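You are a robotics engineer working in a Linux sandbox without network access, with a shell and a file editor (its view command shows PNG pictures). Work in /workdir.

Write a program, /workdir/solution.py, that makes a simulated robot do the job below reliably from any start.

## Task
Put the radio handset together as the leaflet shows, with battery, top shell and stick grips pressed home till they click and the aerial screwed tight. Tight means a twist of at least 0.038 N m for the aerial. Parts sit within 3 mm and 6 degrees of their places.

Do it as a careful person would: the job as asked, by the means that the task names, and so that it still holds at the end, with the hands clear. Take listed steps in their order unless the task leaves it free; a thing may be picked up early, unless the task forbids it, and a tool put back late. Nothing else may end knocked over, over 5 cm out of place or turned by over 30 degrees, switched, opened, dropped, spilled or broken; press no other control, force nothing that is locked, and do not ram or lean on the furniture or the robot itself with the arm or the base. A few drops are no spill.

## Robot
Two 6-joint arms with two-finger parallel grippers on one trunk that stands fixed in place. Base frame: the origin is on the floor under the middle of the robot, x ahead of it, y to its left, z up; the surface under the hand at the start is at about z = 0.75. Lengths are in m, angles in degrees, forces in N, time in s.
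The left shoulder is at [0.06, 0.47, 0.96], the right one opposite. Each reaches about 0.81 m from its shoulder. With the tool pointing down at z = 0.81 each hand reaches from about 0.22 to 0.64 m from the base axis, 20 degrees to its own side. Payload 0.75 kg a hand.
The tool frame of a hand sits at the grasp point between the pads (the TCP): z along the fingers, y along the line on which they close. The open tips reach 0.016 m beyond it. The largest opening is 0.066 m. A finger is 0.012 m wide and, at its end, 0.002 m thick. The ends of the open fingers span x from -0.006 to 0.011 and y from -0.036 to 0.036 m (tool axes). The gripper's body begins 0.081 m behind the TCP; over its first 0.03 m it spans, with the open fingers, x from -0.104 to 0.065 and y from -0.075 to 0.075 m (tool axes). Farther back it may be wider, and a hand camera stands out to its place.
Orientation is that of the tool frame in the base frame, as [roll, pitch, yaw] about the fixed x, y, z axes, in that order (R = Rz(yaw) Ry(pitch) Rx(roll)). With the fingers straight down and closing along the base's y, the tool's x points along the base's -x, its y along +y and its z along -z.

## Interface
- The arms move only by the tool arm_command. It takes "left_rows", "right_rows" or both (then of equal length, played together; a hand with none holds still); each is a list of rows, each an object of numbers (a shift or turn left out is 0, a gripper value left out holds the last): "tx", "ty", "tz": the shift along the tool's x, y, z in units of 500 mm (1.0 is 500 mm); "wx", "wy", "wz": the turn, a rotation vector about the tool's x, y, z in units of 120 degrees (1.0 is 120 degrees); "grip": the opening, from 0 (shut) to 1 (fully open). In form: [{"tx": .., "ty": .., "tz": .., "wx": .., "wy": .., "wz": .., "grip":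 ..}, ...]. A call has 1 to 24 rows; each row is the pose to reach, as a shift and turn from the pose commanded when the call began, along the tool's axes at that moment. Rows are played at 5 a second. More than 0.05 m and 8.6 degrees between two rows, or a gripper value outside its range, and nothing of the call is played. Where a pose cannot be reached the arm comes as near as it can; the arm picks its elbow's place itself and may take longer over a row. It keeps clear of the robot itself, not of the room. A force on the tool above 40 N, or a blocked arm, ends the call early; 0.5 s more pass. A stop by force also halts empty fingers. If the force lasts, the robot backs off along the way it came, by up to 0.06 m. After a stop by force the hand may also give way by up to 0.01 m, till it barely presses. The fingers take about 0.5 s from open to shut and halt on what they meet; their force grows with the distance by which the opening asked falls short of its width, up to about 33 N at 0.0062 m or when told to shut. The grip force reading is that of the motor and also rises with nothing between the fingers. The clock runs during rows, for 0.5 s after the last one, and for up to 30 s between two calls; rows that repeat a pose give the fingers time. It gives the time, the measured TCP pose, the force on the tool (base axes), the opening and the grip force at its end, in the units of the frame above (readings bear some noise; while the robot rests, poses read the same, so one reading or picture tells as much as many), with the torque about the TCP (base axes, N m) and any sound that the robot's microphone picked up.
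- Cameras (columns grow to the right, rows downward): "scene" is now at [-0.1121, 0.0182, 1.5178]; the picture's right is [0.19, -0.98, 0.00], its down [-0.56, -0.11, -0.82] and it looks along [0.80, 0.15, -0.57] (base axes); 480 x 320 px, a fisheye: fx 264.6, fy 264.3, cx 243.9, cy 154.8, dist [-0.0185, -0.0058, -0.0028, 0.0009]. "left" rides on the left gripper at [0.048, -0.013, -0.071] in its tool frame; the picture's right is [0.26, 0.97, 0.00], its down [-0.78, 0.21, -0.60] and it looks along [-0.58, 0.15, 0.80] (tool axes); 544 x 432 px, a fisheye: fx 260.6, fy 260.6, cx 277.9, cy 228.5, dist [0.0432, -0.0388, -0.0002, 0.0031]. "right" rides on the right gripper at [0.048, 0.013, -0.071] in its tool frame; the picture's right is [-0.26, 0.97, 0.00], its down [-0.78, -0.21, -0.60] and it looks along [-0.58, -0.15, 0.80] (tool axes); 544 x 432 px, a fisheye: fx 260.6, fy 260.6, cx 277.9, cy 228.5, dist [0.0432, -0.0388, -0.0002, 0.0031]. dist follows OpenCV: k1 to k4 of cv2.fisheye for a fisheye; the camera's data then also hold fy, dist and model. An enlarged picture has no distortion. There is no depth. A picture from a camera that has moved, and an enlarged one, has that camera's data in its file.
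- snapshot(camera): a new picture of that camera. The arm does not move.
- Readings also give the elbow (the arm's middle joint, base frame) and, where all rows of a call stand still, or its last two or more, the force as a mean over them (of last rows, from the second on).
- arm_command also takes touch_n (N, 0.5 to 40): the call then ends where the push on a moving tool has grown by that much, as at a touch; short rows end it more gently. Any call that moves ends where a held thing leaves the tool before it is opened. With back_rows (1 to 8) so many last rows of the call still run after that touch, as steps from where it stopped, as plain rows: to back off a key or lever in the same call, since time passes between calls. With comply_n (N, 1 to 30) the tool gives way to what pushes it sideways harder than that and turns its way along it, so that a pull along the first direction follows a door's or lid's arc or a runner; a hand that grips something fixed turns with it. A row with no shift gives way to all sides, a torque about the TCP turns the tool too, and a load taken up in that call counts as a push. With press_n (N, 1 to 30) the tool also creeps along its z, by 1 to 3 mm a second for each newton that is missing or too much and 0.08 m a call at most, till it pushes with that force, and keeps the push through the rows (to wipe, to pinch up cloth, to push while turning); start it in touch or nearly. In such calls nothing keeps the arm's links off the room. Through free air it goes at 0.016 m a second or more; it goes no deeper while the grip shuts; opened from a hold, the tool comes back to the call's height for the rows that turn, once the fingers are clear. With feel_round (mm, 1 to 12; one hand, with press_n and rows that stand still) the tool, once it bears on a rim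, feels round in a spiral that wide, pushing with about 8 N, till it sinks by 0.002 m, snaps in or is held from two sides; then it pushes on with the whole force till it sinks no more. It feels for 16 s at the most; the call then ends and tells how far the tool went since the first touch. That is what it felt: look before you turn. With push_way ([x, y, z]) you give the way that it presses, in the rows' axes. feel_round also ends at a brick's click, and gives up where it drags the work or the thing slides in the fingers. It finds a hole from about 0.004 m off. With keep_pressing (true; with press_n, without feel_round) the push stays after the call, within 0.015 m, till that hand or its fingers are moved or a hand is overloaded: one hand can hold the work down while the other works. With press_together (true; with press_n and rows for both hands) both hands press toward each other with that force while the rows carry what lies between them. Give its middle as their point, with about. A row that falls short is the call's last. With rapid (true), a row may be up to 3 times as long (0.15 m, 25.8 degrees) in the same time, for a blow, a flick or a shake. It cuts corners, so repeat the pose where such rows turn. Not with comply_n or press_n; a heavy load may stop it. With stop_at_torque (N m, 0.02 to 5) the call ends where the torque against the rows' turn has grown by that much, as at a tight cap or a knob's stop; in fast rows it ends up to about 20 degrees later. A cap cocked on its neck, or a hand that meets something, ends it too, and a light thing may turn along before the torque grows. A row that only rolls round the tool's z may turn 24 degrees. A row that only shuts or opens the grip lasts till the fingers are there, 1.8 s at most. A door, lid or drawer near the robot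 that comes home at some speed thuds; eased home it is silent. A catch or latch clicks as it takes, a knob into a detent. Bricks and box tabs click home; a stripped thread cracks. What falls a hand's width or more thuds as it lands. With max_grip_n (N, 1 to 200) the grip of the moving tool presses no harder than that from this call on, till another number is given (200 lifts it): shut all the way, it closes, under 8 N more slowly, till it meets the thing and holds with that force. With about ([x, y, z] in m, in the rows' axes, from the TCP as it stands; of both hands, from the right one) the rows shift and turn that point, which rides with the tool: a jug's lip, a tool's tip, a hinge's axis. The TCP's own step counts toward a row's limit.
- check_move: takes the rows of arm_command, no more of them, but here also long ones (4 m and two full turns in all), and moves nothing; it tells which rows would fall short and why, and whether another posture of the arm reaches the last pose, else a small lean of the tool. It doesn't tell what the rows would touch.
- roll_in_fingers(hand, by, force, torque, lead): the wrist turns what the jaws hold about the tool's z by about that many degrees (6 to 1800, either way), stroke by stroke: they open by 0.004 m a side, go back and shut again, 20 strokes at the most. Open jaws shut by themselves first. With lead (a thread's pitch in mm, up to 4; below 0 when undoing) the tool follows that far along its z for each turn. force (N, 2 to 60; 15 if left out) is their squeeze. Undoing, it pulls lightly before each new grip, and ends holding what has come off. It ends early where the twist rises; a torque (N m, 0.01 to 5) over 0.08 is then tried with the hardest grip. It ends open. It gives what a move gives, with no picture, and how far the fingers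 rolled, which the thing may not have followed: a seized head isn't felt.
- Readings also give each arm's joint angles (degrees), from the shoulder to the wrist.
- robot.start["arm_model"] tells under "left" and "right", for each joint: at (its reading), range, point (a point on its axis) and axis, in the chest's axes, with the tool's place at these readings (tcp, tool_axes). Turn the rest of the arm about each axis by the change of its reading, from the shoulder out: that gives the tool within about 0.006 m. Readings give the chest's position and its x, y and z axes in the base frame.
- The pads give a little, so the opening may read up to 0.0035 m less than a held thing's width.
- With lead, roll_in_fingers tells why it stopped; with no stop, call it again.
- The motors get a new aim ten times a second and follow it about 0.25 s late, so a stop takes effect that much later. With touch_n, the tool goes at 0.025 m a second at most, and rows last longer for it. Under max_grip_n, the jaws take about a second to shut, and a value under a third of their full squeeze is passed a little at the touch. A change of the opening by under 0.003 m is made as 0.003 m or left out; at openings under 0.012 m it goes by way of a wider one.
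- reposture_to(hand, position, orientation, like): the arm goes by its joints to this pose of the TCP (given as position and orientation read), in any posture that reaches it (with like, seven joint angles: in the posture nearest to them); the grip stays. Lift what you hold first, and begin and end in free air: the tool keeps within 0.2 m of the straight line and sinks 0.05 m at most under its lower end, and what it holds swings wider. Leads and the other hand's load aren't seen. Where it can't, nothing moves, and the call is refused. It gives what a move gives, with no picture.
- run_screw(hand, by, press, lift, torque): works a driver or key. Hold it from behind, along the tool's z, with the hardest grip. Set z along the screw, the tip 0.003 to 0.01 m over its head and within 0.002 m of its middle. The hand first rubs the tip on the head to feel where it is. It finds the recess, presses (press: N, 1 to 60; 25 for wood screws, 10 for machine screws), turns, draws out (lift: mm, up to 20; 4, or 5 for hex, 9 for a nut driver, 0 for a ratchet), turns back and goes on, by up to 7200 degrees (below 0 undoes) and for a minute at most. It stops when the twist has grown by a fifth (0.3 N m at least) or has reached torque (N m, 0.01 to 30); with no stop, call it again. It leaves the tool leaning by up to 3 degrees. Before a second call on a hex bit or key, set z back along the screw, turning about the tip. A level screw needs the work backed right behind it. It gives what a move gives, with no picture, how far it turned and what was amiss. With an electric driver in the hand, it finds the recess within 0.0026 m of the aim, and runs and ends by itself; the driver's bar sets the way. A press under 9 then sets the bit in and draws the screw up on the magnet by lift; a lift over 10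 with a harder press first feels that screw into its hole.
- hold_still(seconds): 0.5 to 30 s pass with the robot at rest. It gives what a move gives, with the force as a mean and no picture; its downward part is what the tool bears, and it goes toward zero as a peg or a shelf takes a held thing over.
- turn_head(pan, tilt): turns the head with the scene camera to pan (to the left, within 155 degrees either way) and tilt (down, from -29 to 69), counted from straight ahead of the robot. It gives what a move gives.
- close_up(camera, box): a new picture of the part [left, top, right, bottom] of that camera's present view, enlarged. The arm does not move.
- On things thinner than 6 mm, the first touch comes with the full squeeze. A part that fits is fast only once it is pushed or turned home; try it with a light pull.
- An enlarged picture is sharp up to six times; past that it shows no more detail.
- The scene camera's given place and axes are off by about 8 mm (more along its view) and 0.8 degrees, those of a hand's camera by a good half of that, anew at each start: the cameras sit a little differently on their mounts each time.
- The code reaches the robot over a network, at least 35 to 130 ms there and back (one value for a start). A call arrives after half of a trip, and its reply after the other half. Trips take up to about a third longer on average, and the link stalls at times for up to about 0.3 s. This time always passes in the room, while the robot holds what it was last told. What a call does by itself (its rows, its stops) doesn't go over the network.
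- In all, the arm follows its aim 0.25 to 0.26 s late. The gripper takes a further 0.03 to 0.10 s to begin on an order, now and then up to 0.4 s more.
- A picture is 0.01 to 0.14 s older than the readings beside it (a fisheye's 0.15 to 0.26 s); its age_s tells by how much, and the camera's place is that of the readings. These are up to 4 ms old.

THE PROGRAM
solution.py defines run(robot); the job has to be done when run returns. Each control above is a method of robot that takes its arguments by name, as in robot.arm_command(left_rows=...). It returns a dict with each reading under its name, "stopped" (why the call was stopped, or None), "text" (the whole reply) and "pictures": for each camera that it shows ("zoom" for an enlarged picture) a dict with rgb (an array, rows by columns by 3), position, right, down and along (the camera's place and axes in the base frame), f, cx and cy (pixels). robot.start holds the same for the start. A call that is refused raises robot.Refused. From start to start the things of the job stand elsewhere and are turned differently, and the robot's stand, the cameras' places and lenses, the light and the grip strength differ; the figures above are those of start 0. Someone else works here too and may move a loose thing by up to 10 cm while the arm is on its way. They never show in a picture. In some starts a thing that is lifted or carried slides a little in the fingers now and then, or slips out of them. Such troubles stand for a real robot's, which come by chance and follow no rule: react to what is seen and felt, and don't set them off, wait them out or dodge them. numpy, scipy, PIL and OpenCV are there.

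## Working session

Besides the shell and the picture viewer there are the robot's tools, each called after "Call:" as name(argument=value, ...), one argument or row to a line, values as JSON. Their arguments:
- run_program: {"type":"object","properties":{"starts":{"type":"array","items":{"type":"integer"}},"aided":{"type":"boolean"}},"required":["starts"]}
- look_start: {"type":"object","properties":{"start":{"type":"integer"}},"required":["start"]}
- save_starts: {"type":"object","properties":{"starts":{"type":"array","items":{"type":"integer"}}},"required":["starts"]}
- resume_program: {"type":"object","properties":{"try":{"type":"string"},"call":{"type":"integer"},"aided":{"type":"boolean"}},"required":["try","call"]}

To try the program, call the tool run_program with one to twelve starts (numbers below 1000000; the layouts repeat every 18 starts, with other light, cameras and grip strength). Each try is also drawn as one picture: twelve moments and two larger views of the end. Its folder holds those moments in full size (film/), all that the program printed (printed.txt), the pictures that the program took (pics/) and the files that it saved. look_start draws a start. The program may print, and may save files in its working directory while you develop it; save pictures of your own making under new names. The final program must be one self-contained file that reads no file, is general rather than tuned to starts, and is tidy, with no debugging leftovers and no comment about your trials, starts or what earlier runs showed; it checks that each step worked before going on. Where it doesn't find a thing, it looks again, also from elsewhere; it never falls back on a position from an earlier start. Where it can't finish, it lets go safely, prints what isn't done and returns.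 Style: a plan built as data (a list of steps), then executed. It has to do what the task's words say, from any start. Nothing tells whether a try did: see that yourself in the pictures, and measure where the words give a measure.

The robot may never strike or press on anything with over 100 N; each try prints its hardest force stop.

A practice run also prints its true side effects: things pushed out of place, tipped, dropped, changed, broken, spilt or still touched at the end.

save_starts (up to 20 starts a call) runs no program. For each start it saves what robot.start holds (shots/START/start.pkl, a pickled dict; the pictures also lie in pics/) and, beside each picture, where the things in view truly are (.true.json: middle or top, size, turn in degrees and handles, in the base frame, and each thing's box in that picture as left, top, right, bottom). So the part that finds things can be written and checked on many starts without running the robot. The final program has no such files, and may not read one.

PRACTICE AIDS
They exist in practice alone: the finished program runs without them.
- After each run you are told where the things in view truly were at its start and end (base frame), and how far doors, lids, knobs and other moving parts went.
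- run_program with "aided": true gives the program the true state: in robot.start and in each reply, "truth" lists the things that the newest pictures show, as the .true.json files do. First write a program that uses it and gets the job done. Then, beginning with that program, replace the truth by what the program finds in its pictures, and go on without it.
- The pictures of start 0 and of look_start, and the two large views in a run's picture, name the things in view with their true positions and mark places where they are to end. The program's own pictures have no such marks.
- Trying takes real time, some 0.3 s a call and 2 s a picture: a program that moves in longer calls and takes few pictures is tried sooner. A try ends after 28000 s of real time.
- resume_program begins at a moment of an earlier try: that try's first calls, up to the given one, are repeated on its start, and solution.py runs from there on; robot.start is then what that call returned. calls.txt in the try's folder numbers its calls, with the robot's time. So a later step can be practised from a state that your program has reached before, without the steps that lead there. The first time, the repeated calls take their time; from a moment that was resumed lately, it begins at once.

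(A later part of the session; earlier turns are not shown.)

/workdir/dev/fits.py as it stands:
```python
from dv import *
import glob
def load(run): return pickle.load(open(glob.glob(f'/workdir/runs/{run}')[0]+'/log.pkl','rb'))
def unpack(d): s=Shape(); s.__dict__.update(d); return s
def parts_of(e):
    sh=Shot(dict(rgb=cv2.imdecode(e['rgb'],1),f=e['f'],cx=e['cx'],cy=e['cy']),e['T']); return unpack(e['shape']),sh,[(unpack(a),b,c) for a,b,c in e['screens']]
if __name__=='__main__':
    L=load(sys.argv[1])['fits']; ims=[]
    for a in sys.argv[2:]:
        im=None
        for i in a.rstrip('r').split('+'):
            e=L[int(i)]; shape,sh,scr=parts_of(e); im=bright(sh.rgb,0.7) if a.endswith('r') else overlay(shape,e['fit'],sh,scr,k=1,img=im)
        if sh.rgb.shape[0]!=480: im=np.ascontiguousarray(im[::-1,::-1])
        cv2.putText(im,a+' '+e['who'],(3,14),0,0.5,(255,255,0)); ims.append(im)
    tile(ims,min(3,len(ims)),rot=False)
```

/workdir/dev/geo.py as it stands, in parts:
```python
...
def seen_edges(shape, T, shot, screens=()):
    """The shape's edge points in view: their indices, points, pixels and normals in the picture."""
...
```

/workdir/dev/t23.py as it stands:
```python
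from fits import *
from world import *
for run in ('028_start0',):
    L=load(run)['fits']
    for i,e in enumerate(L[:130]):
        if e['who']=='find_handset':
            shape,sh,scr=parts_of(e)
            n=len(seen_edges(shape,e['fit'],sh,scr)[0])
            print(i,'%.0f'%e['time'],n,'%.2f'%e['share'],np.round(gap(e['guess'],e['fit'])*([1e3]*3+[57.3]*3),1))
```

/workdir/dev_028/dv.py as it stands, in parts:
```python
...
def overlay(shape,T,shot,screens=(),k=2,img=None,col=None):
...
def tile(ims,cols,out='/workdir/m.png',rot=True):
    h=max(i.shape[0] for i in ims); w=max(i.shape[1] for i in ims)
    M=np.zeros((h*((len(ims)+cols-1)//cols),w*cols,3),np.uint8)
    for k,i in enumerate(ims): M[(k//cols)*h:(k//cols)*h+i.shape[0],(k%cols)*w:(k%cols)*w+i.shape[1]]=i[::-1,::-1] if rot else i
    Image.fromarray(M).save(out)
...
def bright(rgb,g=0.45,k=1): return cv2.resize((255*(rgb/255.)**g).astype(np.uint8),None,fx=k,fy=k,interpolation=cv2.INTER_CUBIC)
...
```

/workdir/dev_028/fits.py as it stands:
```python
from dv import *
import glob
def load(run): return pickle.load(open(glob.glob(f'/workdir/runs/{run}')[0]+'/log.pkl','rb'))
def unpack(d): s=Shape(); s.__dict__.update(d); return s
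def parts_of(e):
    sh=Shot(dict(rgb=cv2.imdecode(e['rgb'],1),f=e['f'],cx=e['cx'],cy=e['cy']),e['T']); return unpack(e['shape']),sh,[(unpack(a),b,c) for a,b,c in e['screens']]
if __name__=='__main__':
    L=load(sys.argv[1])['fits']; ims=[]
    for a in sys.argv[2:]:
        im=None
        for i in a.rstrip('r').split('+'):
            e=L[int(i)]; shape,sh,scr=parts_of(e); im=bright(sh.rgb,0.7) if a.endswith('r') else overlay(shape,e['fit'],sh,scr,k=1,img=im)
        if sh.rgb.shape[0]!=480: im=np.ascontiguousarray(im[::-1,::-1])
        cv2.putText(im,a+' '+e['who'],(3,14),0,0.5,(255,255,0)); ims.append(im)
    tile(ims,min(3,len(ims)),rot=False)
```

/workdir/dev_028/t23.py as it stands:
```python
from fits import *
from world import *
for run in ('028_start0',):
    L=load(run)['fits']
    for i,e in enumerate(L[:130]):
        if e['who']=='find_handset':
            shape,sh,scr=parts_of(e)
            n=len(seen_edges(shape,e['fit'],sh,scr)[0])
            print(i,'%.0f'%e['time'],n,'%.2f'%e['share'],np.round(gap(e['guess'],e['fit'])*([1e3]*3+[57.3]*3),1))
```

```bash
cd /workdir/dev; ./l 029 30 "FAILURE|TEXT|=====|>> [^ci]|Error|File"
```

```text
## /workdir/runs/029_start18
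  11.1 ===== click battery cpu 6
 110.6 ===== lay circuit board cpu 36
 166.3 ===== lay lamp button cpu 43
 219.9 ===== click top shell cpu 54
 281.4 ===== click first stick grip cpu 65
 345.2 ===== click second stick grip cpu 79
 455.1 ===== lay aerial cpu 109
 577.0   FAILURE the aerial does not sit in its place @ confirm lay carry_out
 589.2  >> scan left
 611.0  >> scan left
 625.0  >> scan right
 630.0  >> scan right
 646.4  >> scan left
 650.1  >> scan left
 665.7  >> scan right
 669.6  >> scan right
 675.8   FAILURE the aerial is not to be found @ find bring lay
 683.5  >> scan left
 705.7  >> scan left
 720.5  >> scan right
 725.5  >> scan right
 740.1  >> scan left
 743.8  >> scan left
 758.8  >> scan right
 762.7  >> scan right
 769.1   FAILURE the aerial is not to be found @ find bring lay
 776.9  >> scan left
 797.9  >> scan left
 813.8  >> scan right
 818.8  >> scan right
## /workdir/runs/029_start19
  10.0 ===== click battery cpu 5
  79.3   TEXT arm_command stopped in row 8 (left hand): the held thing left the tool; the commanded pose is now the measured one
  79.3   FAILURE the arm was stopped on its way @ travel insert bring
 142.3 ===== lay circuit board cpu 43
 240.8 ===== lay lamp button cpu 56
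 273.9  >> set_down left
 319.8  >> set_down left
 367.1  >> set_down left
 412.3  >> set_down left
 422.9   FAILURE the lamp button cannot be brought to its place @ bring lay carry_out
 458.0  >> set_down left
 504.4  >> set_down left
 604.5 ===== click top shell cpu 137
 714.5  >> press_home right
 741.5 ===== click first stick grip cpu 162
 795.9 ===== click second stick grip cpu 177
 857.0 ===== lay aerial cpu 189
 922.7 ===== screw aerial cpu 204
 922.7  >> screw right
1017.7   TEXT arm_command stopped in row 6 (right hand): the held thing left the tool; the commanded pose is now the measured one
1035.9   FAILURE the fingers do not get hold of the aerial @ screw new new
1046.6  >> screw right
## /workdir/runs/029_start21
  10.0 ===== click battery cpu 5
 114.4 ===== lay circuit board cpu 36
 169.7 ===== lay lamp button cpu 45
 177.5  >> scan left
 236.3 ===== click top shell cpu 61
 299.6  >> set_down right
 385.8 ===== click first stick grip cpu 89
 454.3 ===== click second stick grip cpu 105
 463.5  >> scan left
 472.1  >> scan left
 542.2 ===== lay aerial cpu 124
 610.0 ===== screw aerial cpu 141
 617.7  >> screw left
## /workdir/runs/029_start29
   9.2 ===== click battery cpu 6
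 114.4 ===== lay circuit board cpu 35
 172.4 ===== lay lamp button cpu 43
 276.7   FAILURE the lamp button is held too awkwardly @ tool_for insert bring
 280.7  >> put_aside right
 280.7  >> set_down right
 376.7 ===== click top shell cpu 97
 398.4  >> set_down right
 485.6 ===== click first stick grip cpu 111
 552.8 ===== click second stick grip cpu 125
 620.1 ===== lay aerial cpu 138
 692.2 ===== screw aerial cpu 156
 699.9  >> screw left
 768.6   TEXT arm_command stopped in row 15 (left hand): the held thing left the tool; the commanded pose is now the measured one
 788.4   FAILURE the fingers do not get hold of the aerial @ screw new new
 798.0  >> screw left
 867.0   TEXT arm_command stopped in row 6 (left hand): the held thing left the tool; the commanded pose is now the measured one
 886.3   FAILURE the fingers do not get hold of the aerial @ screw new new
 896.0  >> screw left
 959.2   TEXT arm_command stopped in row 5 (left hand): the held thing left the tool; the commanded pose is now the measured one
 974.6   TEXT arm_command stopped in row 5 (left hand): the held thing left the tool; the commanded pose is now the measured one
 984.8   FAILURE the fingers do not get hold of the aerial @ screw new new
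 994.5  >> screw left
1053.4   TEXT arm_command stopped in row 6 (left hand): the held thing left the tool; the commanded pose is now the measured one
1077.2   FAILURE the fingers do not get hold of the aerial @ screw new new
1086.9  >> screw left
1183.1   TEXT arm_command stopped in row 6 (left hand): the held thing left the tool; the commanded pose is now the measured one
1204.6   FAILURE the fingers do not get hold of the aerial @ screw new new
1214.4  >> screw left
1316.8   TEXT arm_command stopped in row 11 (left hand): the held thing left the tool; the commanded pose is now the measured one
```

```bash
cd /workdir; sed -n '/===== screw/,$p' runs/029_start21/log.txt | cut -c1-200 | head -50; echo; sed -n '/===== screw/,$p' runs/029_start29/log.txt | cut -c1-200 | head -48
```

```text
 610.0 ===== screw aerial cpu 141
 617.7       J r plan [-1217.5 -1367.8  1332.5     6.3   216.9  -170. ] err [-23.6 -16.8  12.5  21.8  -7.7 -28.6] b [-1.  -4.7  2.2  3.8 -9.  -3.9] f [ 4.1 14.1  6.3  2.4  3.   3.7] 0
 617.7  >> screw left
 623.1       J l plan [-1035.2  1338.  -1213.6    13.4  -106.5   -91.5] err [  1.8   8.4 -18.8   4.3   4.2   4.9] b [  0.3 -16.8  10.9  -6.7  -4.7   1.3] f [ 4.4 13.   6.7  2.8  2.8  4.8] 1
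 623.1   fit 121 centre_on 0.86 [ 0.4 -0.2 -0.  -0.4  0.5  0. ]
 627.0       J l plan [ -5.   -7.6  66.   -4.3 -52.2  -8.1] err [ 0.9  1.8 -0.9 -1.5 -0.6 -3.4] b [ -0.2 -17.8  11.4  -6.   -4.5   3. ] f [ 4.4 13.   6.7  2.8  2.8  4.8] 1
 630.1   grip 0.0 -> 5.5  29.6 N
 635.6     spun to 119 [-7.2  9.9 -0.7]
 641.7   grip 0.0 -> 5.3  29.7 N
 647.1     spun to 119 [-6.5  7.9  0.2]
 653.1   grip 0.0 -> 5.5  30.1 N
 659.0     spun to 119 [-0.1  1.5  0.3]
 664.8   grip 0.0 -> 5.1  30.3 N
 670.2     spun to 119 [ 1.9 -4.4  1.5]
 676.3   grip 0.0 -> 5.1  29.9 N
 681.7     spun to 119 [-2.5  2.3  0.7]
 687.8   grip 0.0 -> 5.1  30.1 N
 693.3     spun to 119 [-4.6  6.6 -0.3]
 699.3   grip 0.0 -> 5.1  29.9 N
 704.7     spun to 119 [-1.4  2.5  0.3]
 710.7   grip 0.0 -> 5.5  30.3 N
 716.1     spun to 119 [-10.4  12.9   0. ]
 722.3   grip 0.0 -> 5.5  29.7 N
 727.8     spun to 119 [ 0.7 -0.9  0.1]
 733.2       J l plan [ -0.   -5.9 -56.3   0.   62.2  -0. ] err [-0.6  5.4 -5.3  0.1  3.3 -5.4] b [ -0.2 -19.6  12.7  -5.9  -5.2   3. ] f [ 4.4 13.1  6.7  2.8  2.8  4.8] 1
 733.2   fit 123 check 0.83 [ 0.1  0.1 -0.2 -0.7  0.2 -0. ]
 733.2   CHECK 0.1 -0.2 0.7 handset 0.75
 741.3       J l plan [ 1024.9 -1317.   1218.5     4.8    88.8    28.3] err [  4.9 -29.3  19.9 -14.1  -7.6   9.7] b [ -0.2 -19.6  12.7  -5.9  -5.2   3. ] f [ 4.4 13.1  6.7  2.8  2.8  4.8] 0

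 692.2 ===== screw aerial cpu 156
 699.9       J r plan [-1045.6 -1488.6  1478.6   -58.    420.      1. ] err [-34.9 -15.4  19.2  25.4 -11.4 -28.9] b [-0.7 -2.5  0.8  2.6 -8.  -1.6] f [ 3.6 15.2  6.   2.3  0.9  4.2] 0
 699.9  >> screw left
 706.6       J l plan [ -874.2  1406.5 -1355.     14.1  -264.6   -65.1] err [-3.7 -6.7 10.3  0.5 -2.   3.7] b [  2.6 -12.4  -1.5 -10.7  -8.7  -2.3] f [ 4.3 14.7  7.2  2.3  2.9  3.7] 1
 706.6   fit 170 centre_on 0.73 [ 0.3  0.1  0.  -0.1 -0.3  0. ]
 710.6       J l plan [  4.7  15.9  22.9  -0.7 -40.4  -2.7] err [  0.2  11.9 -16.6   0.3   1.1  -2.4] b [  2.5 -17.9   4.8 -10.8  -8.4  -1.2] f [ 4.3 14.7  7.2  2.3  2.6  3.6] 1
 712.2       J l plan [ 0.  -3.7  0.  -0.8 14.6  2.6] err [ 0.6 -1.4  0.6 -1.1  0.3 -2.7] b [  2.5 -17.4   4.4 -10.4  -8.5  -0.3] f [ 4.3 14.6  7.1  2.3  2.6  3.7] 1
 712.2     n [-0.  -0.2 -0.6]
 715.6   grip 0.0 -> 5.8  32.8 N
 721.1     spun to 119 [ 4.  -4.4  1.9]
 727.6   grip 0.0 -> 6.0  33.1 N
 733.1     spun to 119 [-6.   4.7 -0.3]
 739.9   grip 0.0 -> 6.0  33.6 N
 745.4     spun to 119 [ 12.7 -14.2   5. ]
 752.6   grip 0.0 -> 6.0  32.3 N
 758.0     spun to 119 [-5.6  5.2 -0.6]
 764.4   grip 0.0 -> 5.4  33.0 N
 768.6   TEXT arm_command stopped in row 15 (left hand): the held thing left the tool; the commanded pose is now the measured one
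 768.6     spun to 52 [-5.8  5.1 -2.2]
 773.8   grip 0.0 -> 0.0  25.8 N
 776.9       J l plan [0.  4.9 0.  0.  0.  0. ] err [-0.5 -4.5  3.  -0.8 -1.9 -0.4] b [  2.5 -13.1   4.4 -10.4  -8.4  -0.3] f [ 4.3 14.6  7.1  2.3  2.6  3.7] 1
 776.9     lower 3.0 short 1.8
 778.1   grip 0.0 -> 0.0  25.6 N
 781.2       J l plan [0.  4.9 0.  0.  0.  0. ] err [-0.1 -1.9 -1.6 -3.6  4.6  0.8] b [  2.5 -12.2   4.3 -10.4  -8.4  -0.3] f [ 4.3 14.6  7.1  2.3  2.6  3.7] 1
 781.2     lower 3.0 short 1.5
 782.4   grip 0.0 -> 0.0  25.7 N
 785.5       J l plan [0.  4.9 0.  0.  0.  0. ] err [ 0.1 -4.9  1.3 -0.4 -1.4  1.9] b [  2.5 -10.6   4.3 -10.4  -8.4  -0.3] f [ 4.3 14.6  7.1  2.3  2.6  3.7] 1
 785.5     lower 3.0 short 2.6
 786.7   grip 0.0 -> 0.0  25.8 N
 788.4   FAILURE the fingers do not get hold of the aerial @ screw new new
 797.0       J l plan [  858.7 -1392.3  1351.3    10.9   303.8  2116.4] err [ 21.5 -28.4  12.1 -24.3 -14.   17.8] b [  2.5 -10.6   4.3 -10.4  -8.4  -0.3] f [ 4.3 14.6  7.1  2.3  2.6  3.7] 0
 798.0  >> screw left
 805.1       J l plan [ -881.4  1411.2 -1368.2    21.1  -256.3   -62.4] err [  0.4   7.5 -19.2   0.5  13.5  -4.4] b [  2.  -15.4  13.9 -10.9 -17.5   4. ] f [ 4.3 14.6  7.1  2.3  2.6  3.7] 1
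 805.1   fit 172 centre_on 0.73 [-0.2  0.2 -0.  -0.6 -0.3 -0. ]
 809.0       J l plan [ -2.5 -14.6  82.9   0.  -70.2   2.1] err [ -1.   -3.1   9.4  -0.6 -15.1   1.8] b [  2.6 -14.6  10.7 -11.3 -11.2   3.1] f [ 4.3 14.7  7.1  2.3  2.4  3.7] 1
 810.6       J l plan [ 0.  -1.5  0.   3.5  6.  -3.1] err [-0.1 -7.7  3.  -2.5 -6.6 -0.7] b [  2.4 -11.9   6.8 -10.1  -9.1   3.3] f [ 4.3 14.6  7.1  2.3  2.4  3.6] 1
 810.6     n [-0.3  1.2 -4. ]
 812.5       J l plan [0.  6.2 0.  2.8 3.6 0.5] err [ 0.1  4.8 -3.3  0.3  6.2 -1. ] b [  2.5 -13.1   8.8 -10.1 -10.6   3.6] f [ 4.3 14.6  7.1  2.3  2.4  3.7] 1
 812.5     n [ 0.5 -0.7  2. ]
 814.1       J l plan [ 0.  -3.1  0.  -0.7 -3.   1.2] err [-0.3  2.8 -0.2 -0.7 -6.9 -1.4] b [  2.5 -13.8   8.8  -9.9  -9.2   3.9] f [ 4.3 14.7  7.   2.3  2.2  3.7] 1
 814.1     n [-0.7  1.2  1.2]
 817.3   grip 0.0 -> 6.0  33.2 N
 822.9     spun to 119 [ 1.  -1.5  0.3]
 829.0   grip 0.0 -> 6.0  32.7 N
 834.5     spun to 119 [-13.9  15.2  -4.6]
 841.2   grip 0.0 -> 5.8  32.9 N
 846.7     spun to 119 [  7.5 -10.2   1.4]
 853.1   grip 0.0 -> 5.4  33.1 N
```

```bash
cd /workdir; sed -n '/===== lay aerial/,/FAILURE/p' runs/029_start18/log.txt | grep -v "     J" | cut -c1-150 | head -60
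```

```text
 455.1 ===== lay aerial cpu 109
 464.5  MOVE right True 0.3 lean 10 10
 471.5   fit 97 sight 0.90 [-0.3 -1.2  0.9 -0.1  0.1  3.5]
 475.1   fit 98 sight 0.70 [ 0.  -1.   0.9  0.  -0.  -0.3]
 478.2   fit 99 sight 0.76 [-1.  -1.2  0.6  0.1 -0.  -7.7]
 482.8     n [ 1.5 -0.  -0.3]
 484.5     n [ 0.   0.2 -0. ]
 485.7   grip 0.0 -> 2.9  30.2 N
 494.3   watch 100 0.81 0.60 find [ -1.2  -1.3  19.1   2.8   3.5 149.7] in hand [ 6.  -0.1 48.5]
 498.8   watch 102 0.80 0.59 find [  3.7   1.7  11.9   1.6   0.8 149.7] in hand [ 5.8 -0.2 49.1]
 503.2   watch 104 0.79 0.55 find [  3.6   3.6   9.9   2.4   0.7 150.3] in hand [ 5.9 -0.1 49. ]
 515.5     lower 6.9 short 0.9
 517.1     d [-0.8 -0.5 -1.5]
 517.1   watch 106 0.86 0.54 find [  2.3   1.4  -0.3   4.8   2.1 150.8] in hand [ 5.7 -0.3 49.3]
 521.5   watch 108 0.80 0.64 find [  0.6   1.4   6.8  -6.5  -3.8 149.3] in hand [ 5.4 -0.3 49.6]
 530.5     lower 6.0 short 1.0
 532.1     d [-0.1 -0.1 -1.7]
 532.1   watch 110 0.86 0.69 find [ -0.9  -1.9   0.9  -7.6  -3.5 149. ] in hand [ 5.5 -0.3 49.8]
 537.2   watch 112 0.88 0.59 find [ -3.6  -3.4   5.6  -0.4   0.6 149.3] in hand [ 5.5 -0.2 49.6]
 549.1     lower 8.0 short 0.7
 550.7     d [-1.  -0.5 -2. ]
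 550.7   watch 114 0.85 0.60 find [  1.    0.1   2.3  -1.4   0.  149.2] in hand [ 5.7 -0.2 49.6]
 554.4     push 8 True [-1.2 -1.7 -0.8] F [2.7 4.  4. ]
 555.4   watch 116 0.87 0.60 find [  0.5  -0.3   1.8  -1.5   0.  149.2] in hand [ 5.5 -0.2 49.6]
 562.6   fit 119 check 0.12 [ 0.2 -0.  -1.7  0.1 -3.2 -0. ]
 562.6   CHECK inf inf inf handset 0.58
 562.6  >> inspect right
 569.1   fit 121 check 0.11 [ 0.1 -0.   0.9  1.5 -1.5 -0. ]
 569.1   CHECK inf inf inf handset 0.82
 569.1  >> inspect right
 577.0   fit 123 check 0.11 [-0.   0.   0.2  2.  -0.8  0. ]
 577.0   CHECK inf inf inf handset 0.60
 577.0   FAILURE the aerial does not sit in its place @ confirm lay carry_out
```

View /workdir/runs/029_start18/film.png

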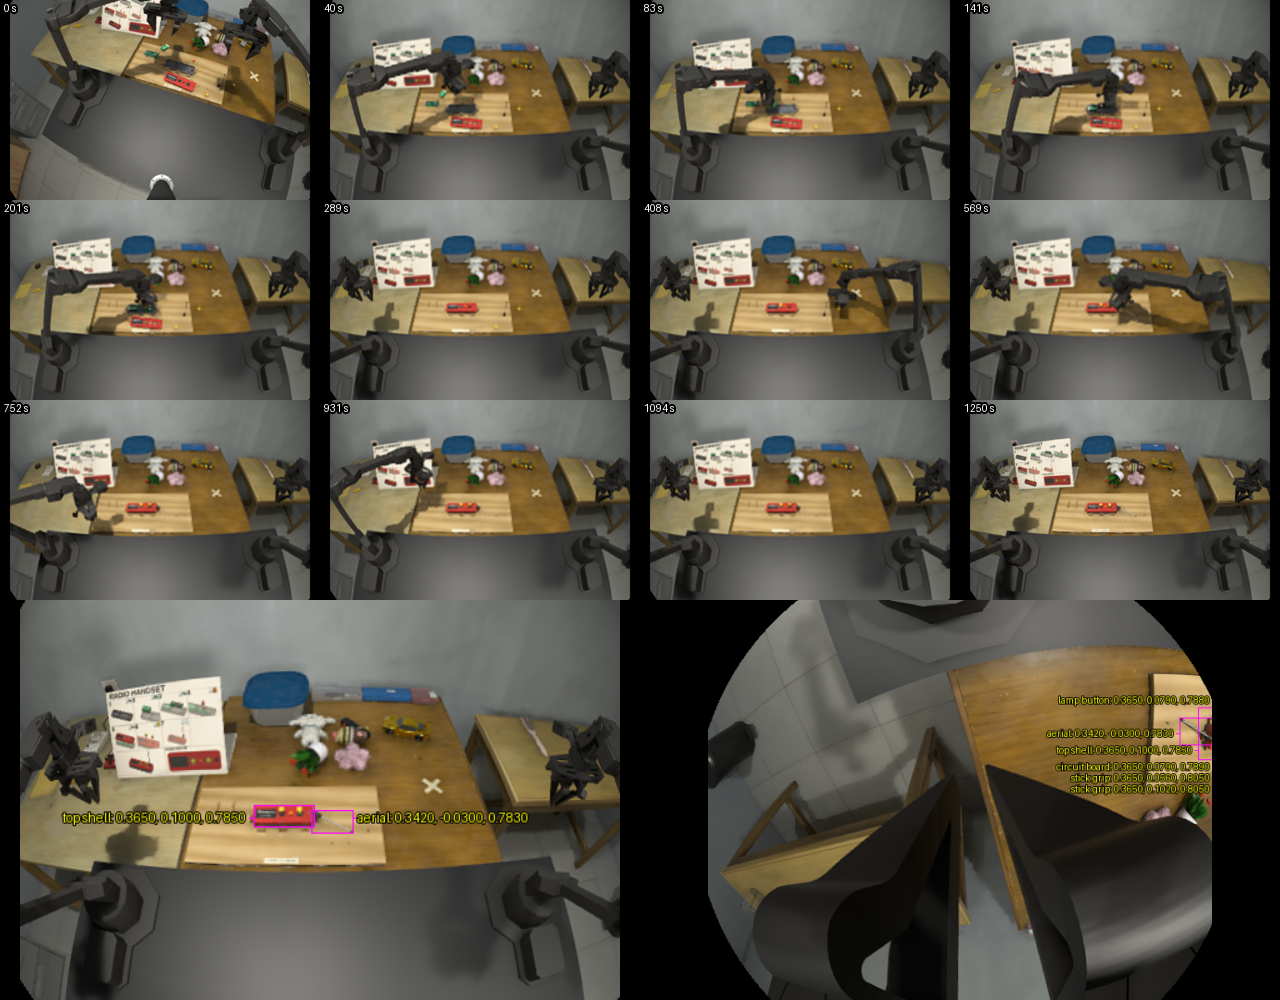

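```bash
cd /workdir/dev; sed -i "s/for run in ('028_start0',):/for run in sys.argv[1:2]:/; s/enumerate(L\[:130\])/list(enumerate(L))[int(sys.argv[2]):int(sys.argv[3])]/; s/if e\['who'\]=='find_handset':/if e['who'] in ('find_handset','regard','calibrate'):/; s/print(i,/print(i,e['who'][:4],/" t23.py; python3 t23.py 029_start18 76 125; python3 fits.py 029_start18 104+105 106+107 108+109 110+111 114+115 116+117;  python3 - <<'E'
from PIL import Image
im=Image.open('/workdir/m.png'); print(im.size)
E
```

```text
76 find 345 827 0.76 [ 0.4 -0.8 -0.2 -0.  -0.2 -0.1]
79 cali 359 1114 0.65 [-2.2  6.2  1.3  1.5 -3.1 -2.7]
80 cali 368 958 0.71 [ 1.4  0.6  0.1 -0.2 -1.  -0.1]
81 cali 379 1066 0.77 [-0.7 -0.2 -1.1  0.9  1.2  0. ]
82 cali 388 1081 0.69 [-0.5  0.6  0.1  0.2  0.3  0.1]
85 rega 420 107 0.85 [-0.1 -2.  -0.6  0.4 -0.6 -0. ]
86 find 420 920 0.60 [ 1.3  1.1  0.9  0.2 -0.3 -0. ]
87 rega 424 106 0.83 [-0.  -0.1 -0.2  0.4  0.1 -0. ]
88 find 424 726 0.72 [-2.4 -1.7 -0.5 -0.1  0.3  0.1]
89 rega 428 105 0.80 [-0. -0. -0. -0.  0. -0.]
90 find 428 708 0.70 [-0.1 -0.8  0.1 -0.1  0.  -0. ]
91 rega 442 106 0.81 [ 0.1 -0.  -0.2  0.4 -0.1  0. ]
92 find 442 651 0.75 [-0.  -0.1  0.3  0.1  0.2 -0. ]
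93 rega 449 110 0.82 [-0.  -0.6  0.6 -3.1 -0.1  0. ]
94 find 449 621 0.73 [ 0.  -0.3  0.2  0.3 -0.2 -0. ]
95 find 455 860 0.70 [ 0.6  0.7 -1.  -0.6  0.4 -0.3]
100 rega 494 184 0.81 [-0.2 -0.1 -0.8  0.8  0.2 -0. ]
101 find 494 817 0.60 [ 2.2  1.1  0.4  0.7 -2.3 -0.4]
102 rega 499 183 0.80 [-0.1 -0.3 -0.6 -0.   0.1  0. ]
103 find 499 881 0.59 [-0.1 -0.2  1.   0.5 -1.5  0.1]
104 rega 503 185 0.79 [ 0.1  0.1  0.1  0.1 -0.  -0. ]
105 find 503 863 0.55 [ 0.7  0.1  0.9  0.6 -2.2 -0.2]
106 rega 517 185 0.86 [-0.1 -0.2 -0.3 -0.1  0.2  0. ]
107 find 517 723 0.54 [ 0.2 -0.8  1.2 -0.1 -1.5 -0.5]
108 rega 522 185 0.80 [ 0.  -0.3 -0.2 -0.3 -0.   0. ]
109 find 522 772 0.64 [-3.8 -2.3 -2.5 -1.4  6.6  1.1]
110 rega 532 184 0.86 [ 0.  -0.  -0.3  0.1 -0.1  0. ]
111 find 532 657 0.69 [ 0.   1.8  0.3 -0.2  1.   0.3]
112 rega 537 184 0.88 [ 0.   0.1  0.2  0.1 -0.  -0. ]
113 find 537 690 0.59 [ 0.9  0.4 -0.2  0.2 -0.5  0.1]
114 rega 551 184 0.85 [ 0.   0.2 -0.   0.2 -0.  -0. ]
115 find 551 749 0.60 [ 0.4  0.3 -0.2  0.1  0.  -0. ]
116 rega 555 184 0.87 [-0.1 -0.2  0.  -0.2  0.   0. ]
117 find 555 730 0.60 [-0.7 -0.1  0.1 -0.   0.1  0. ]
118 find 563 1263 0.58 [ 2.9  3.1 -0.3  0.3 -0.9 -0.5]
120 find 569 342 0.82 [-1.5 -3.   0.2 -0.5  0.4 -0.1]
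122 find 577 164 0.60 [ 0.9 -1.6  2.9 -0.2  0.   0.4]
(1632, 1088)
```

View /workdir/m.png

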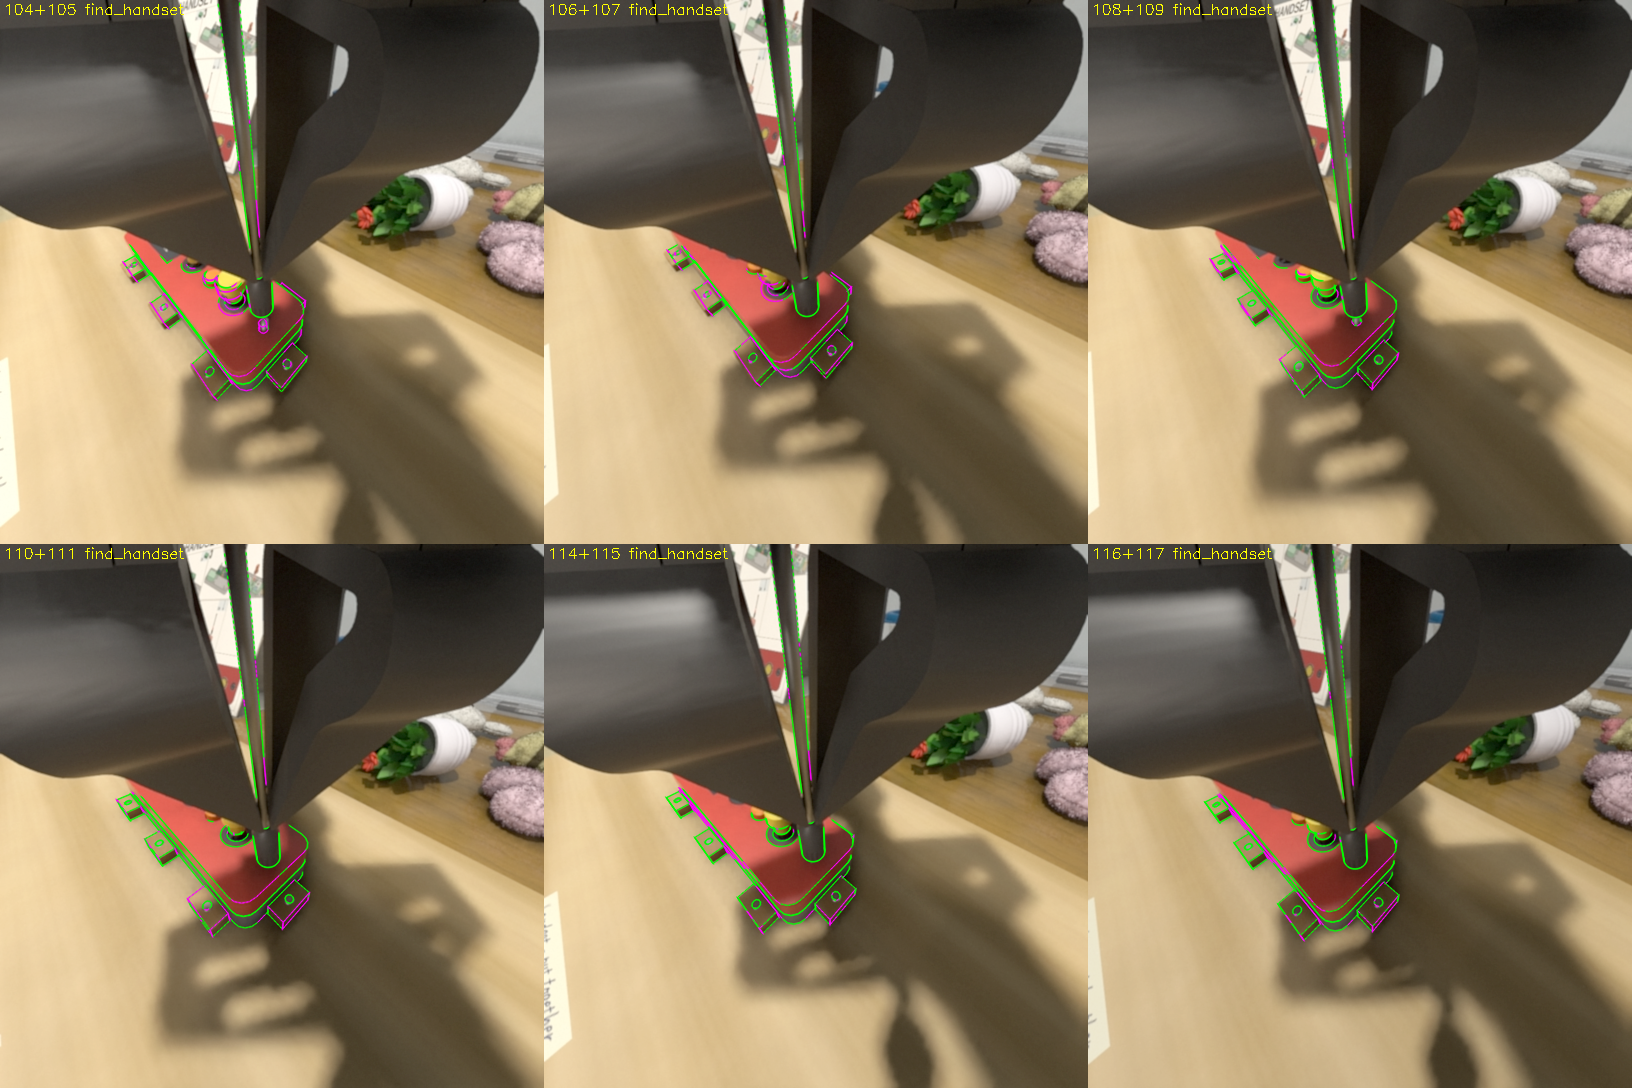

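```bash
cd /workdir/dev; cat > zoomfit.py <<'E'
from fits import *
L=load(sys.argv[1])['fits']; ims=[]
for a in sys.argv[2:]:
    im=None
    for i in a.rstrip('r').split('+'):
        e=L[int(i)]; shape,sh,scr=parts_of(e); im=bright(sh.rgb,0.7,2) if a.endswith('r') else overlay(shape,e['fit'],sh,scr,k=2,img=im)
    px=seen_edges(shape,e['fit'],sh,scr)[2]*2
    lo=np.maximum(px.min(0)-30,0).astype(int); hi=(px.max(0)+30).astype(int); im=im[lo[1]:hi[1],lo[0]:hi[0]]
    k=640/max(im.shape); im=cv2.resize(im,None,fx=k,fy=k,interpolation=cv2.INTER_CUBIC if k>1 else cv2.INTER_AREA)
    if sh.rgb.shape[0]!=480: im=np.ascontiguousarray(im[::-1,::-1])
    cv2.putText(im,a+' '+e['who'],(3,14),0,0.5,(255,255,0)); ims.append(im)
tile(ims,min(2,len(ims)),rot=False)
E
python3 zoomfit.py 029_start18 94 94r 111 111r
```

```text
(no output)
```

View /workdir/m.png

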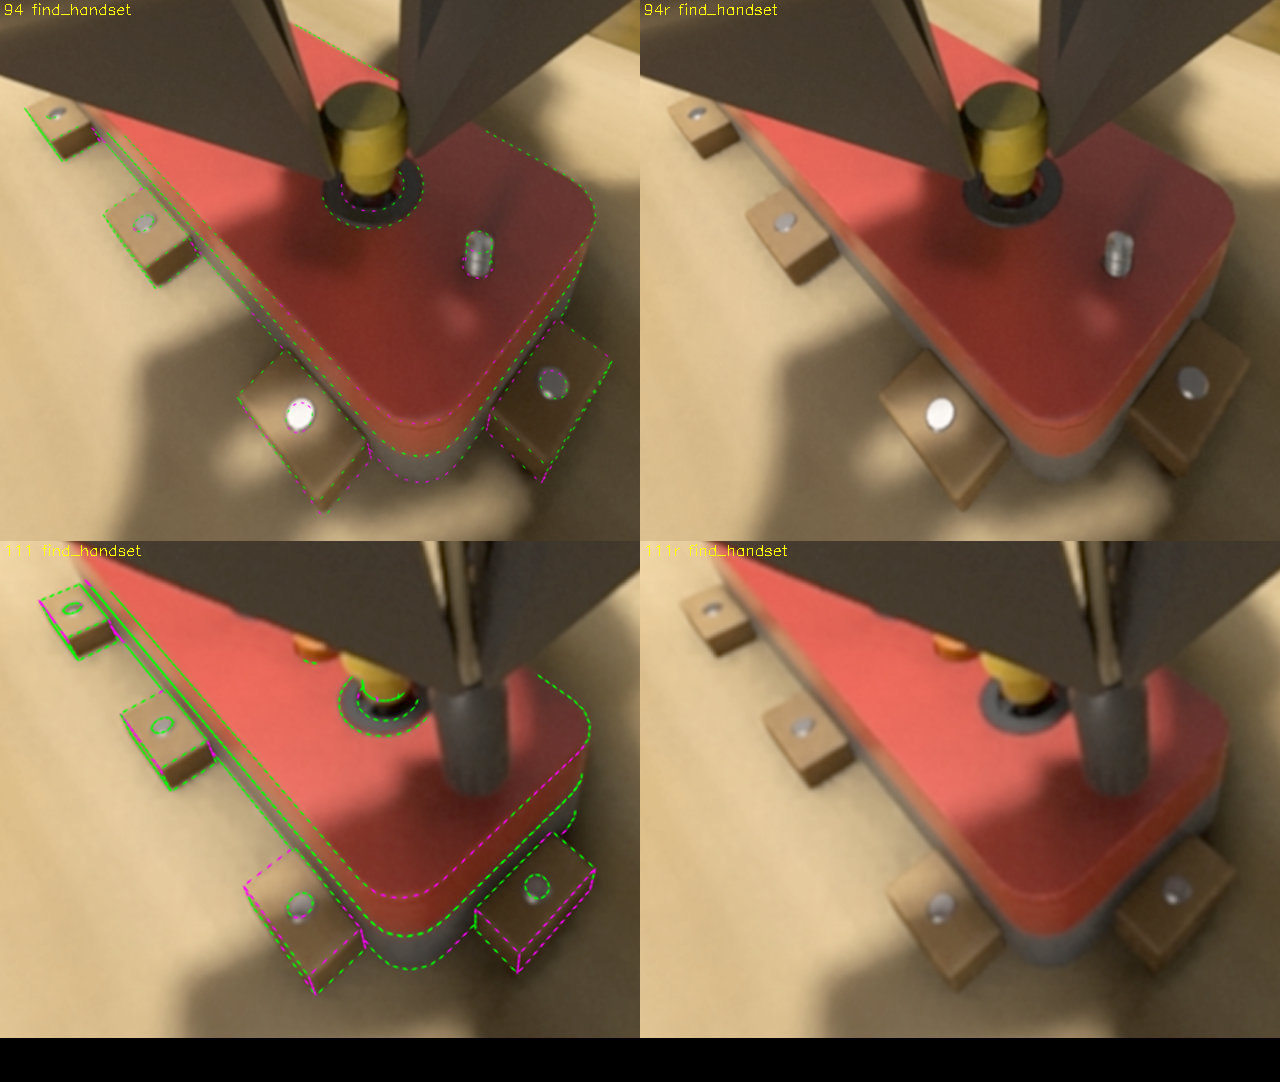

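```bash
cd /workdir; sed -n '1,/===== click first/p' runs/029_start19/log.txt | grep -v -E "     J|  n \[|fit [0-9]+ (check|calib|find_)|lower|push (9|16|20|24)|  d \[" | cut -c1-135 | sed 's/in hand//' | head -150
```

```text
  10.0 ===== click battery cpu 5
  10.0  find battery (array([-60.7, 209.4,   0.5]), array([ -0. ,   0. , 120.9]))
  10.0  find circuit board (array([ 35.7, 170.2,   7. ]), array([ 0. , -0. , -0.1]))
  10.0  find lamp button (array([126.6,  82.3,  -5.8]), array([ 96.5,   0. , 102.2]))
  10.0  find top shell (array([  42. , -226.2,    0.3]), array([ 0. , -0. , 14.4]))
  10.0  find first stick grip (array([ -96.3, -134.4,    0.3]), array([-0., -0.,  0.]))
  10.0  find second stick grip (array([-120.1,  172.8,    0.1]), array([ 0., -0., -0.]))
  10.0  find aerial (array([ -40.1, -222.6,    0.2]), array([ 0., -0., -0.]))
  10.0  >> calibrate left
  59.0  MOVE left True 0.1 lean 0 0
  67.1   fit 7 sight 0.69 [-1.7 -1.6 -2.1  0.   0.   0.3]
  70.4   fit 8 sight 0.68 [-0.2 -0.1  0.2 -0.1  0.2  0.2]
  74.1   grip 0.0 -> 25.2  30.1 N
  79.3   TEXT arm_command stopped in row 8 (left hand): the held thing left the tool; the commanded pose is now the measured one
  79.3   FAILURE the arm was stopped on its way @ travel insert bring
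  87.9  find battery (array([-52.7, 170.4,   0.6]), array([ -0. ,  -0. , 107.2]))
  87.9  MOVE left True 0.1 lean 0 0
 100.2   fit 9 sight 0.72 [-1.6 -1.9 -2.1  0.  -0.   0. ]
 103.6   fit 10 sight 0.68 [ 0.2 -0.  -0.8  0.  -0.  -0. ]
 108.9   grip 0.0 -> 25.2  29.7 N
 116.9   watch 11 0.68 0.68 find [-0.1  1.8 22.9  1.1  0.1 -0.3]  [ 3.5  0.  23. ]
 119.5   watch 13 0.69 0.66 find [ 0.2 -1.1 11.5 -0.4 -0.2 -0. ]  [ 3.6  0.  22.8]
 122.2   watch 15 0.69 0.63 find [-0.1 -0.9  7.1  0.  -0.  -0.1]  [ 3.6  0.  23. ]
 133.7   watch 17 0.67 0.57 find [-0.1  0.3  1.2  0.6  0.4  0.3]  [ 3.5  0.1 22.8]
 135.9   TEXT arm_command heard: snap
 136.9   watch 19 0.68 0.61 find [-0.1  0.6 -0.2  0.1  0.2  0.2]  [ 3.3  0.1 23. ]
 142.3   CHECK 0.8 0.1 0.5 handset 0.59
 142.3 ===== lay circuit board cpu 43
 149.8  MOVE left True 0.3 lean 5 5
 158.2   fit 23 sight 0.84 [ 0.5 -0.9  0.  -0.5 -0.2  0. ]
 160.7   fit 24 sight 0.82 [ 0.3 -0.1 -0.3 -0.   0.1 -0.1]
 169.2   grip 0.0 -> 18.5  30.5 N
 176.2   watch 25 0.79 0.72 find [-1.8  3.9 19.1  6.4  0.  -0.1]  [24.1 -1.6 26.8]
 179.9   watch 27 0.80 0.72 find [ 1.2 -1.7 12.2 -0.  -0.2 -0. ]  [24.1 -1.6 26.7]
 182.6   watch 29 0.79 0.75 find [-0.4  0.7  9.6  0.4  0.1 -0.1]  [24.1 -1.6 26.7]
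 193.9   watch 31 0.80 0.73 find [-0.5  0.5  5.   0.6  0.2  0.1]  [24.1 -1.6 26.7]
 196.5   watch 33 0.80 0.69 find [ 0.6 -1.6  9.8 -0.2 -0.1  0.2]  [24.1 -1.6 26.7]
 207.8   watch 35 0.81 0.73 find [-0.5  0.5  4.9  0.7  0.1  0. ]  [24.1 -1.7 26.7]
 210.4   watch 37 0.80 0.69 find [ 0.5 -0.3 10.3 -0.2 -0.   0.2]  [24.1 -1.6 26.7]
 216.4   watch 39 0.81 0.73 find [-1.4  2.6  6.2  0.3  0.5 -0.4]  [24.1 -1.6 26.6]
 219.0   watch 41 0.81 0.66 find [ 1.3 -1.6 11.9 -0.7 -0.   0. ]  [24.2 -1.7 26.5]
 232.2   watch 43 0.81 0.72 find [-0.1  0.1  1.9 -0.5  0.3  0. ]  [24.2 -1.6 26.6]
 234.4     push 8 True [-0.4  0.7 -1.1] F [-0.2  0.2  1.3]
 235.4   watch 45 0.81 0.71 find [-0.4  0.4  0.7 -0.5  0.2 -0. ]  [24.2 -1.7 26.6]
 240.8   CHECK 0.1 0.2 0.2 handset 0.69
 240.8 ===== lay lamp button cpu 56
 250.8  MOVE left False 13.1 lean 14 13
 264.7   fit 49 sight 0.64 [ 0.5 -0.2  1.5 -2.5 -3.   0.3]
 267.7   fit 50 sight 0.63 [ 0.3  0.2  0.7  1.5  0.2 -0. ]
 271.4   grip 0.0 -> 10.4  29.9 N
 273.9  >> set_down left
 295.8  MOVE left False 13.0 lean 1 2
 310.7   fit 52 sight 0.62 [-0.3  1.5  0.4 -1.3 -0.8  0.1]
 313.6   fit 53 sight 0.58 [-0.2 -1.  -0.3 -0.3 -0.1  0. ]
 317.4   grip 0.0 -> 10.4  30.2 N
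 319.8  >> set_down left
 337.9  MOVE left False 12.6 lean 1 2
 352.9   fit 55 sight 0.65 [-0.   0.7  0.2 -0.9  0.3  0.1]
 355.9   fit 56 sight 0.58 [ 0.2 -1.1 -0.1 -0.4  0.1 -0. ]
 364.7   grip 0.0 -> 10.4  30.1 N
 367.1  >> set_down left
 386.7  MOVE left False 12.6 lean 1 2
 401.5   fit 63 sight 0.64 [ 2.3  0.7  0.5 -1.2 -1.5  0.2]
 404.6   fit 64 sight 0.58 [-0.1 -1.4 -0.1 -0.5 -0.2  0. ]
 409.9   grip 0.0 -> 10.4  29.7 N
 412.3  >> set_down left
 422.9   FAILURE the lamp button cannot be brought to its place @ bring lay carry_out
 432.6  MOVE left False 12.7 lean 1 2
 447.3   fit 66 sight 0.67 [ 0.6  0.7 -0.3 -1.3  0.1  0.1]
 450.2   fit 67 sight 0.58 [-0.2 -1.6  0.3 -0.6 -0.  -0. ]
 455.5   grip 0.0 -> 10.4  29.8 N
 458.0  >> set_down left
 477.1  MOVE left False 12.8 lean 1 2
 492.0   fit 74 sight 0.62 [ 0.8  1.1  0.8 -1.6 -0.5  0.2]
 495.1   fit 75 sight 0.59 [-0.8 -1.1 -0.3 -0.3 -0.   0. ]
 502.0   grip 0.0 -> 10.4  30.2 N
 504.4  >> set_down left
 523.5  MOVE left True 7.9 lean 41 55
 538.1   fit 82 sight 0.77 [-2.4  1.1 -1.1 -0.8 -0.6 -0. ]
 541.3   fit 83 sight 0.69 [ 0.  -0.2  0.1  0.1 -0.1 -0. ]
 545.2   grip 0.0 -> 10.1  29.8 N
 557.4   watch 84 0.69 0.68 find [ 0.2  2.5 18.5  4.7  2.  89.7]  [12.2 -0.2 20.8]
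 562.3   watch 86 0.72 0.66 find [ 2.2  1.1 14.2  1.5  2.2 89.7]  [11.3  0.1 22.1]
 566.5   watch 88 0.68 0.68 find [ 2.1  0.1 10.6 -1.1 -0.1 89.7]  [10.6  0.3 23.4]
 578.4   watch 90 0.64 0.62 find [-1.3 -1.2  6.6 -1.9 -2.  89.1]  [11.2  0.2 22.1]
 581.7   watch 92 0.68 0.66 find [-2.1  0.8  7.3 -2.  -4.1 89.5]  [11.4  0.1 21.7]
 594.6   watch 94 0.67 0.60 find [-0.1 -0.1  0.3 -4.2 -6.1 89.2]  [11.2  0.  21.8]
 597.5     push 8 True [-0.  -0.2 -0.1] F [-1.   3.9  7.8]
 598.5   watch 96 0.68 0.61 find [-0.   0.   0.7 -3.9 -6.1 89.7]  [11.2  0.  21.8]
 604.5   CHECK 0.3 -0.0 0.3 handset 0.70
 604.5 ===== click top shell cpu 137
 616.5  >> calibrate right
 648.4  MOVE right True 0.8 lean 5 5
 658.8   fit 105 sight 0.97 [-4.2  0.6  0.7 -0.2 -0.6 -0.2]
 661.1   fit 106 sight 0.95 [-1.1 -0.2  0.2 -0.2  0.3  0.1]
 668.5   grip 0.0 -> 53.3  30.2 N
 675.6   watch 107 0.92 0.70 find [-41.6  -3.4  39.5  -0.9  -0.8   0.1]  [37.  -0.3 23.5]
 680.2   watch 109 0.92 0.58 find [ 0.9  0.7 30.  -0.3 -0.5  0.5]  [37.  -0.4 23.5]
 683.9   watch 111 0.91 0.58 find [ 1.6  0.8 16.1 -0.1 -0.1  0. ]  [37.  -0.3 23.5]
 686.8   watch 113 0.91 0.61 find [-0.1 -1.7  9.3 -0.5 -0.  -0. ]  [37.  -0.3 23.5]
 700.0   watch 115 0.87 0.61 find [ 0.2  0.2  2.9  1.  -0.2  0. ]  [36.9 -0.4 23.5]
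 706.1     push 28 True [-1.  -1.2 -2.2] F [ 6.6 11.5 17.8]
 707.3     push 32 True [-1.  -1.4 -2.4] F [ 4.2  7.7 21.7]
 708.5     push 36 True [-1.1 -1.4 -2.7] F [ 4.6  9.2 24.9]
 709.7   watch 117 0.86 0.67 find [-0.3 -0.4  2.1  0.7 -0.4  0.1]  [37.4 -0.3 22.6]
 714.5  >> press_home right
 723.2   CHECK 0.0 1.4 0.5 handset 0.63
 733.3     push 12 True [ 0.   0.1 -0.7] F [6.5 9.1 9.7]
 738.0   TEXT arm_command heard: snap
 738.0     push 28 True [-0.2 -0.4 -2.1] F [-1.3 -2.1 21.1]
 741.5   CHECK 0.3 0.1 0.4 handset 0.63
 741.5 ===== click first stick grip cpu 162
```

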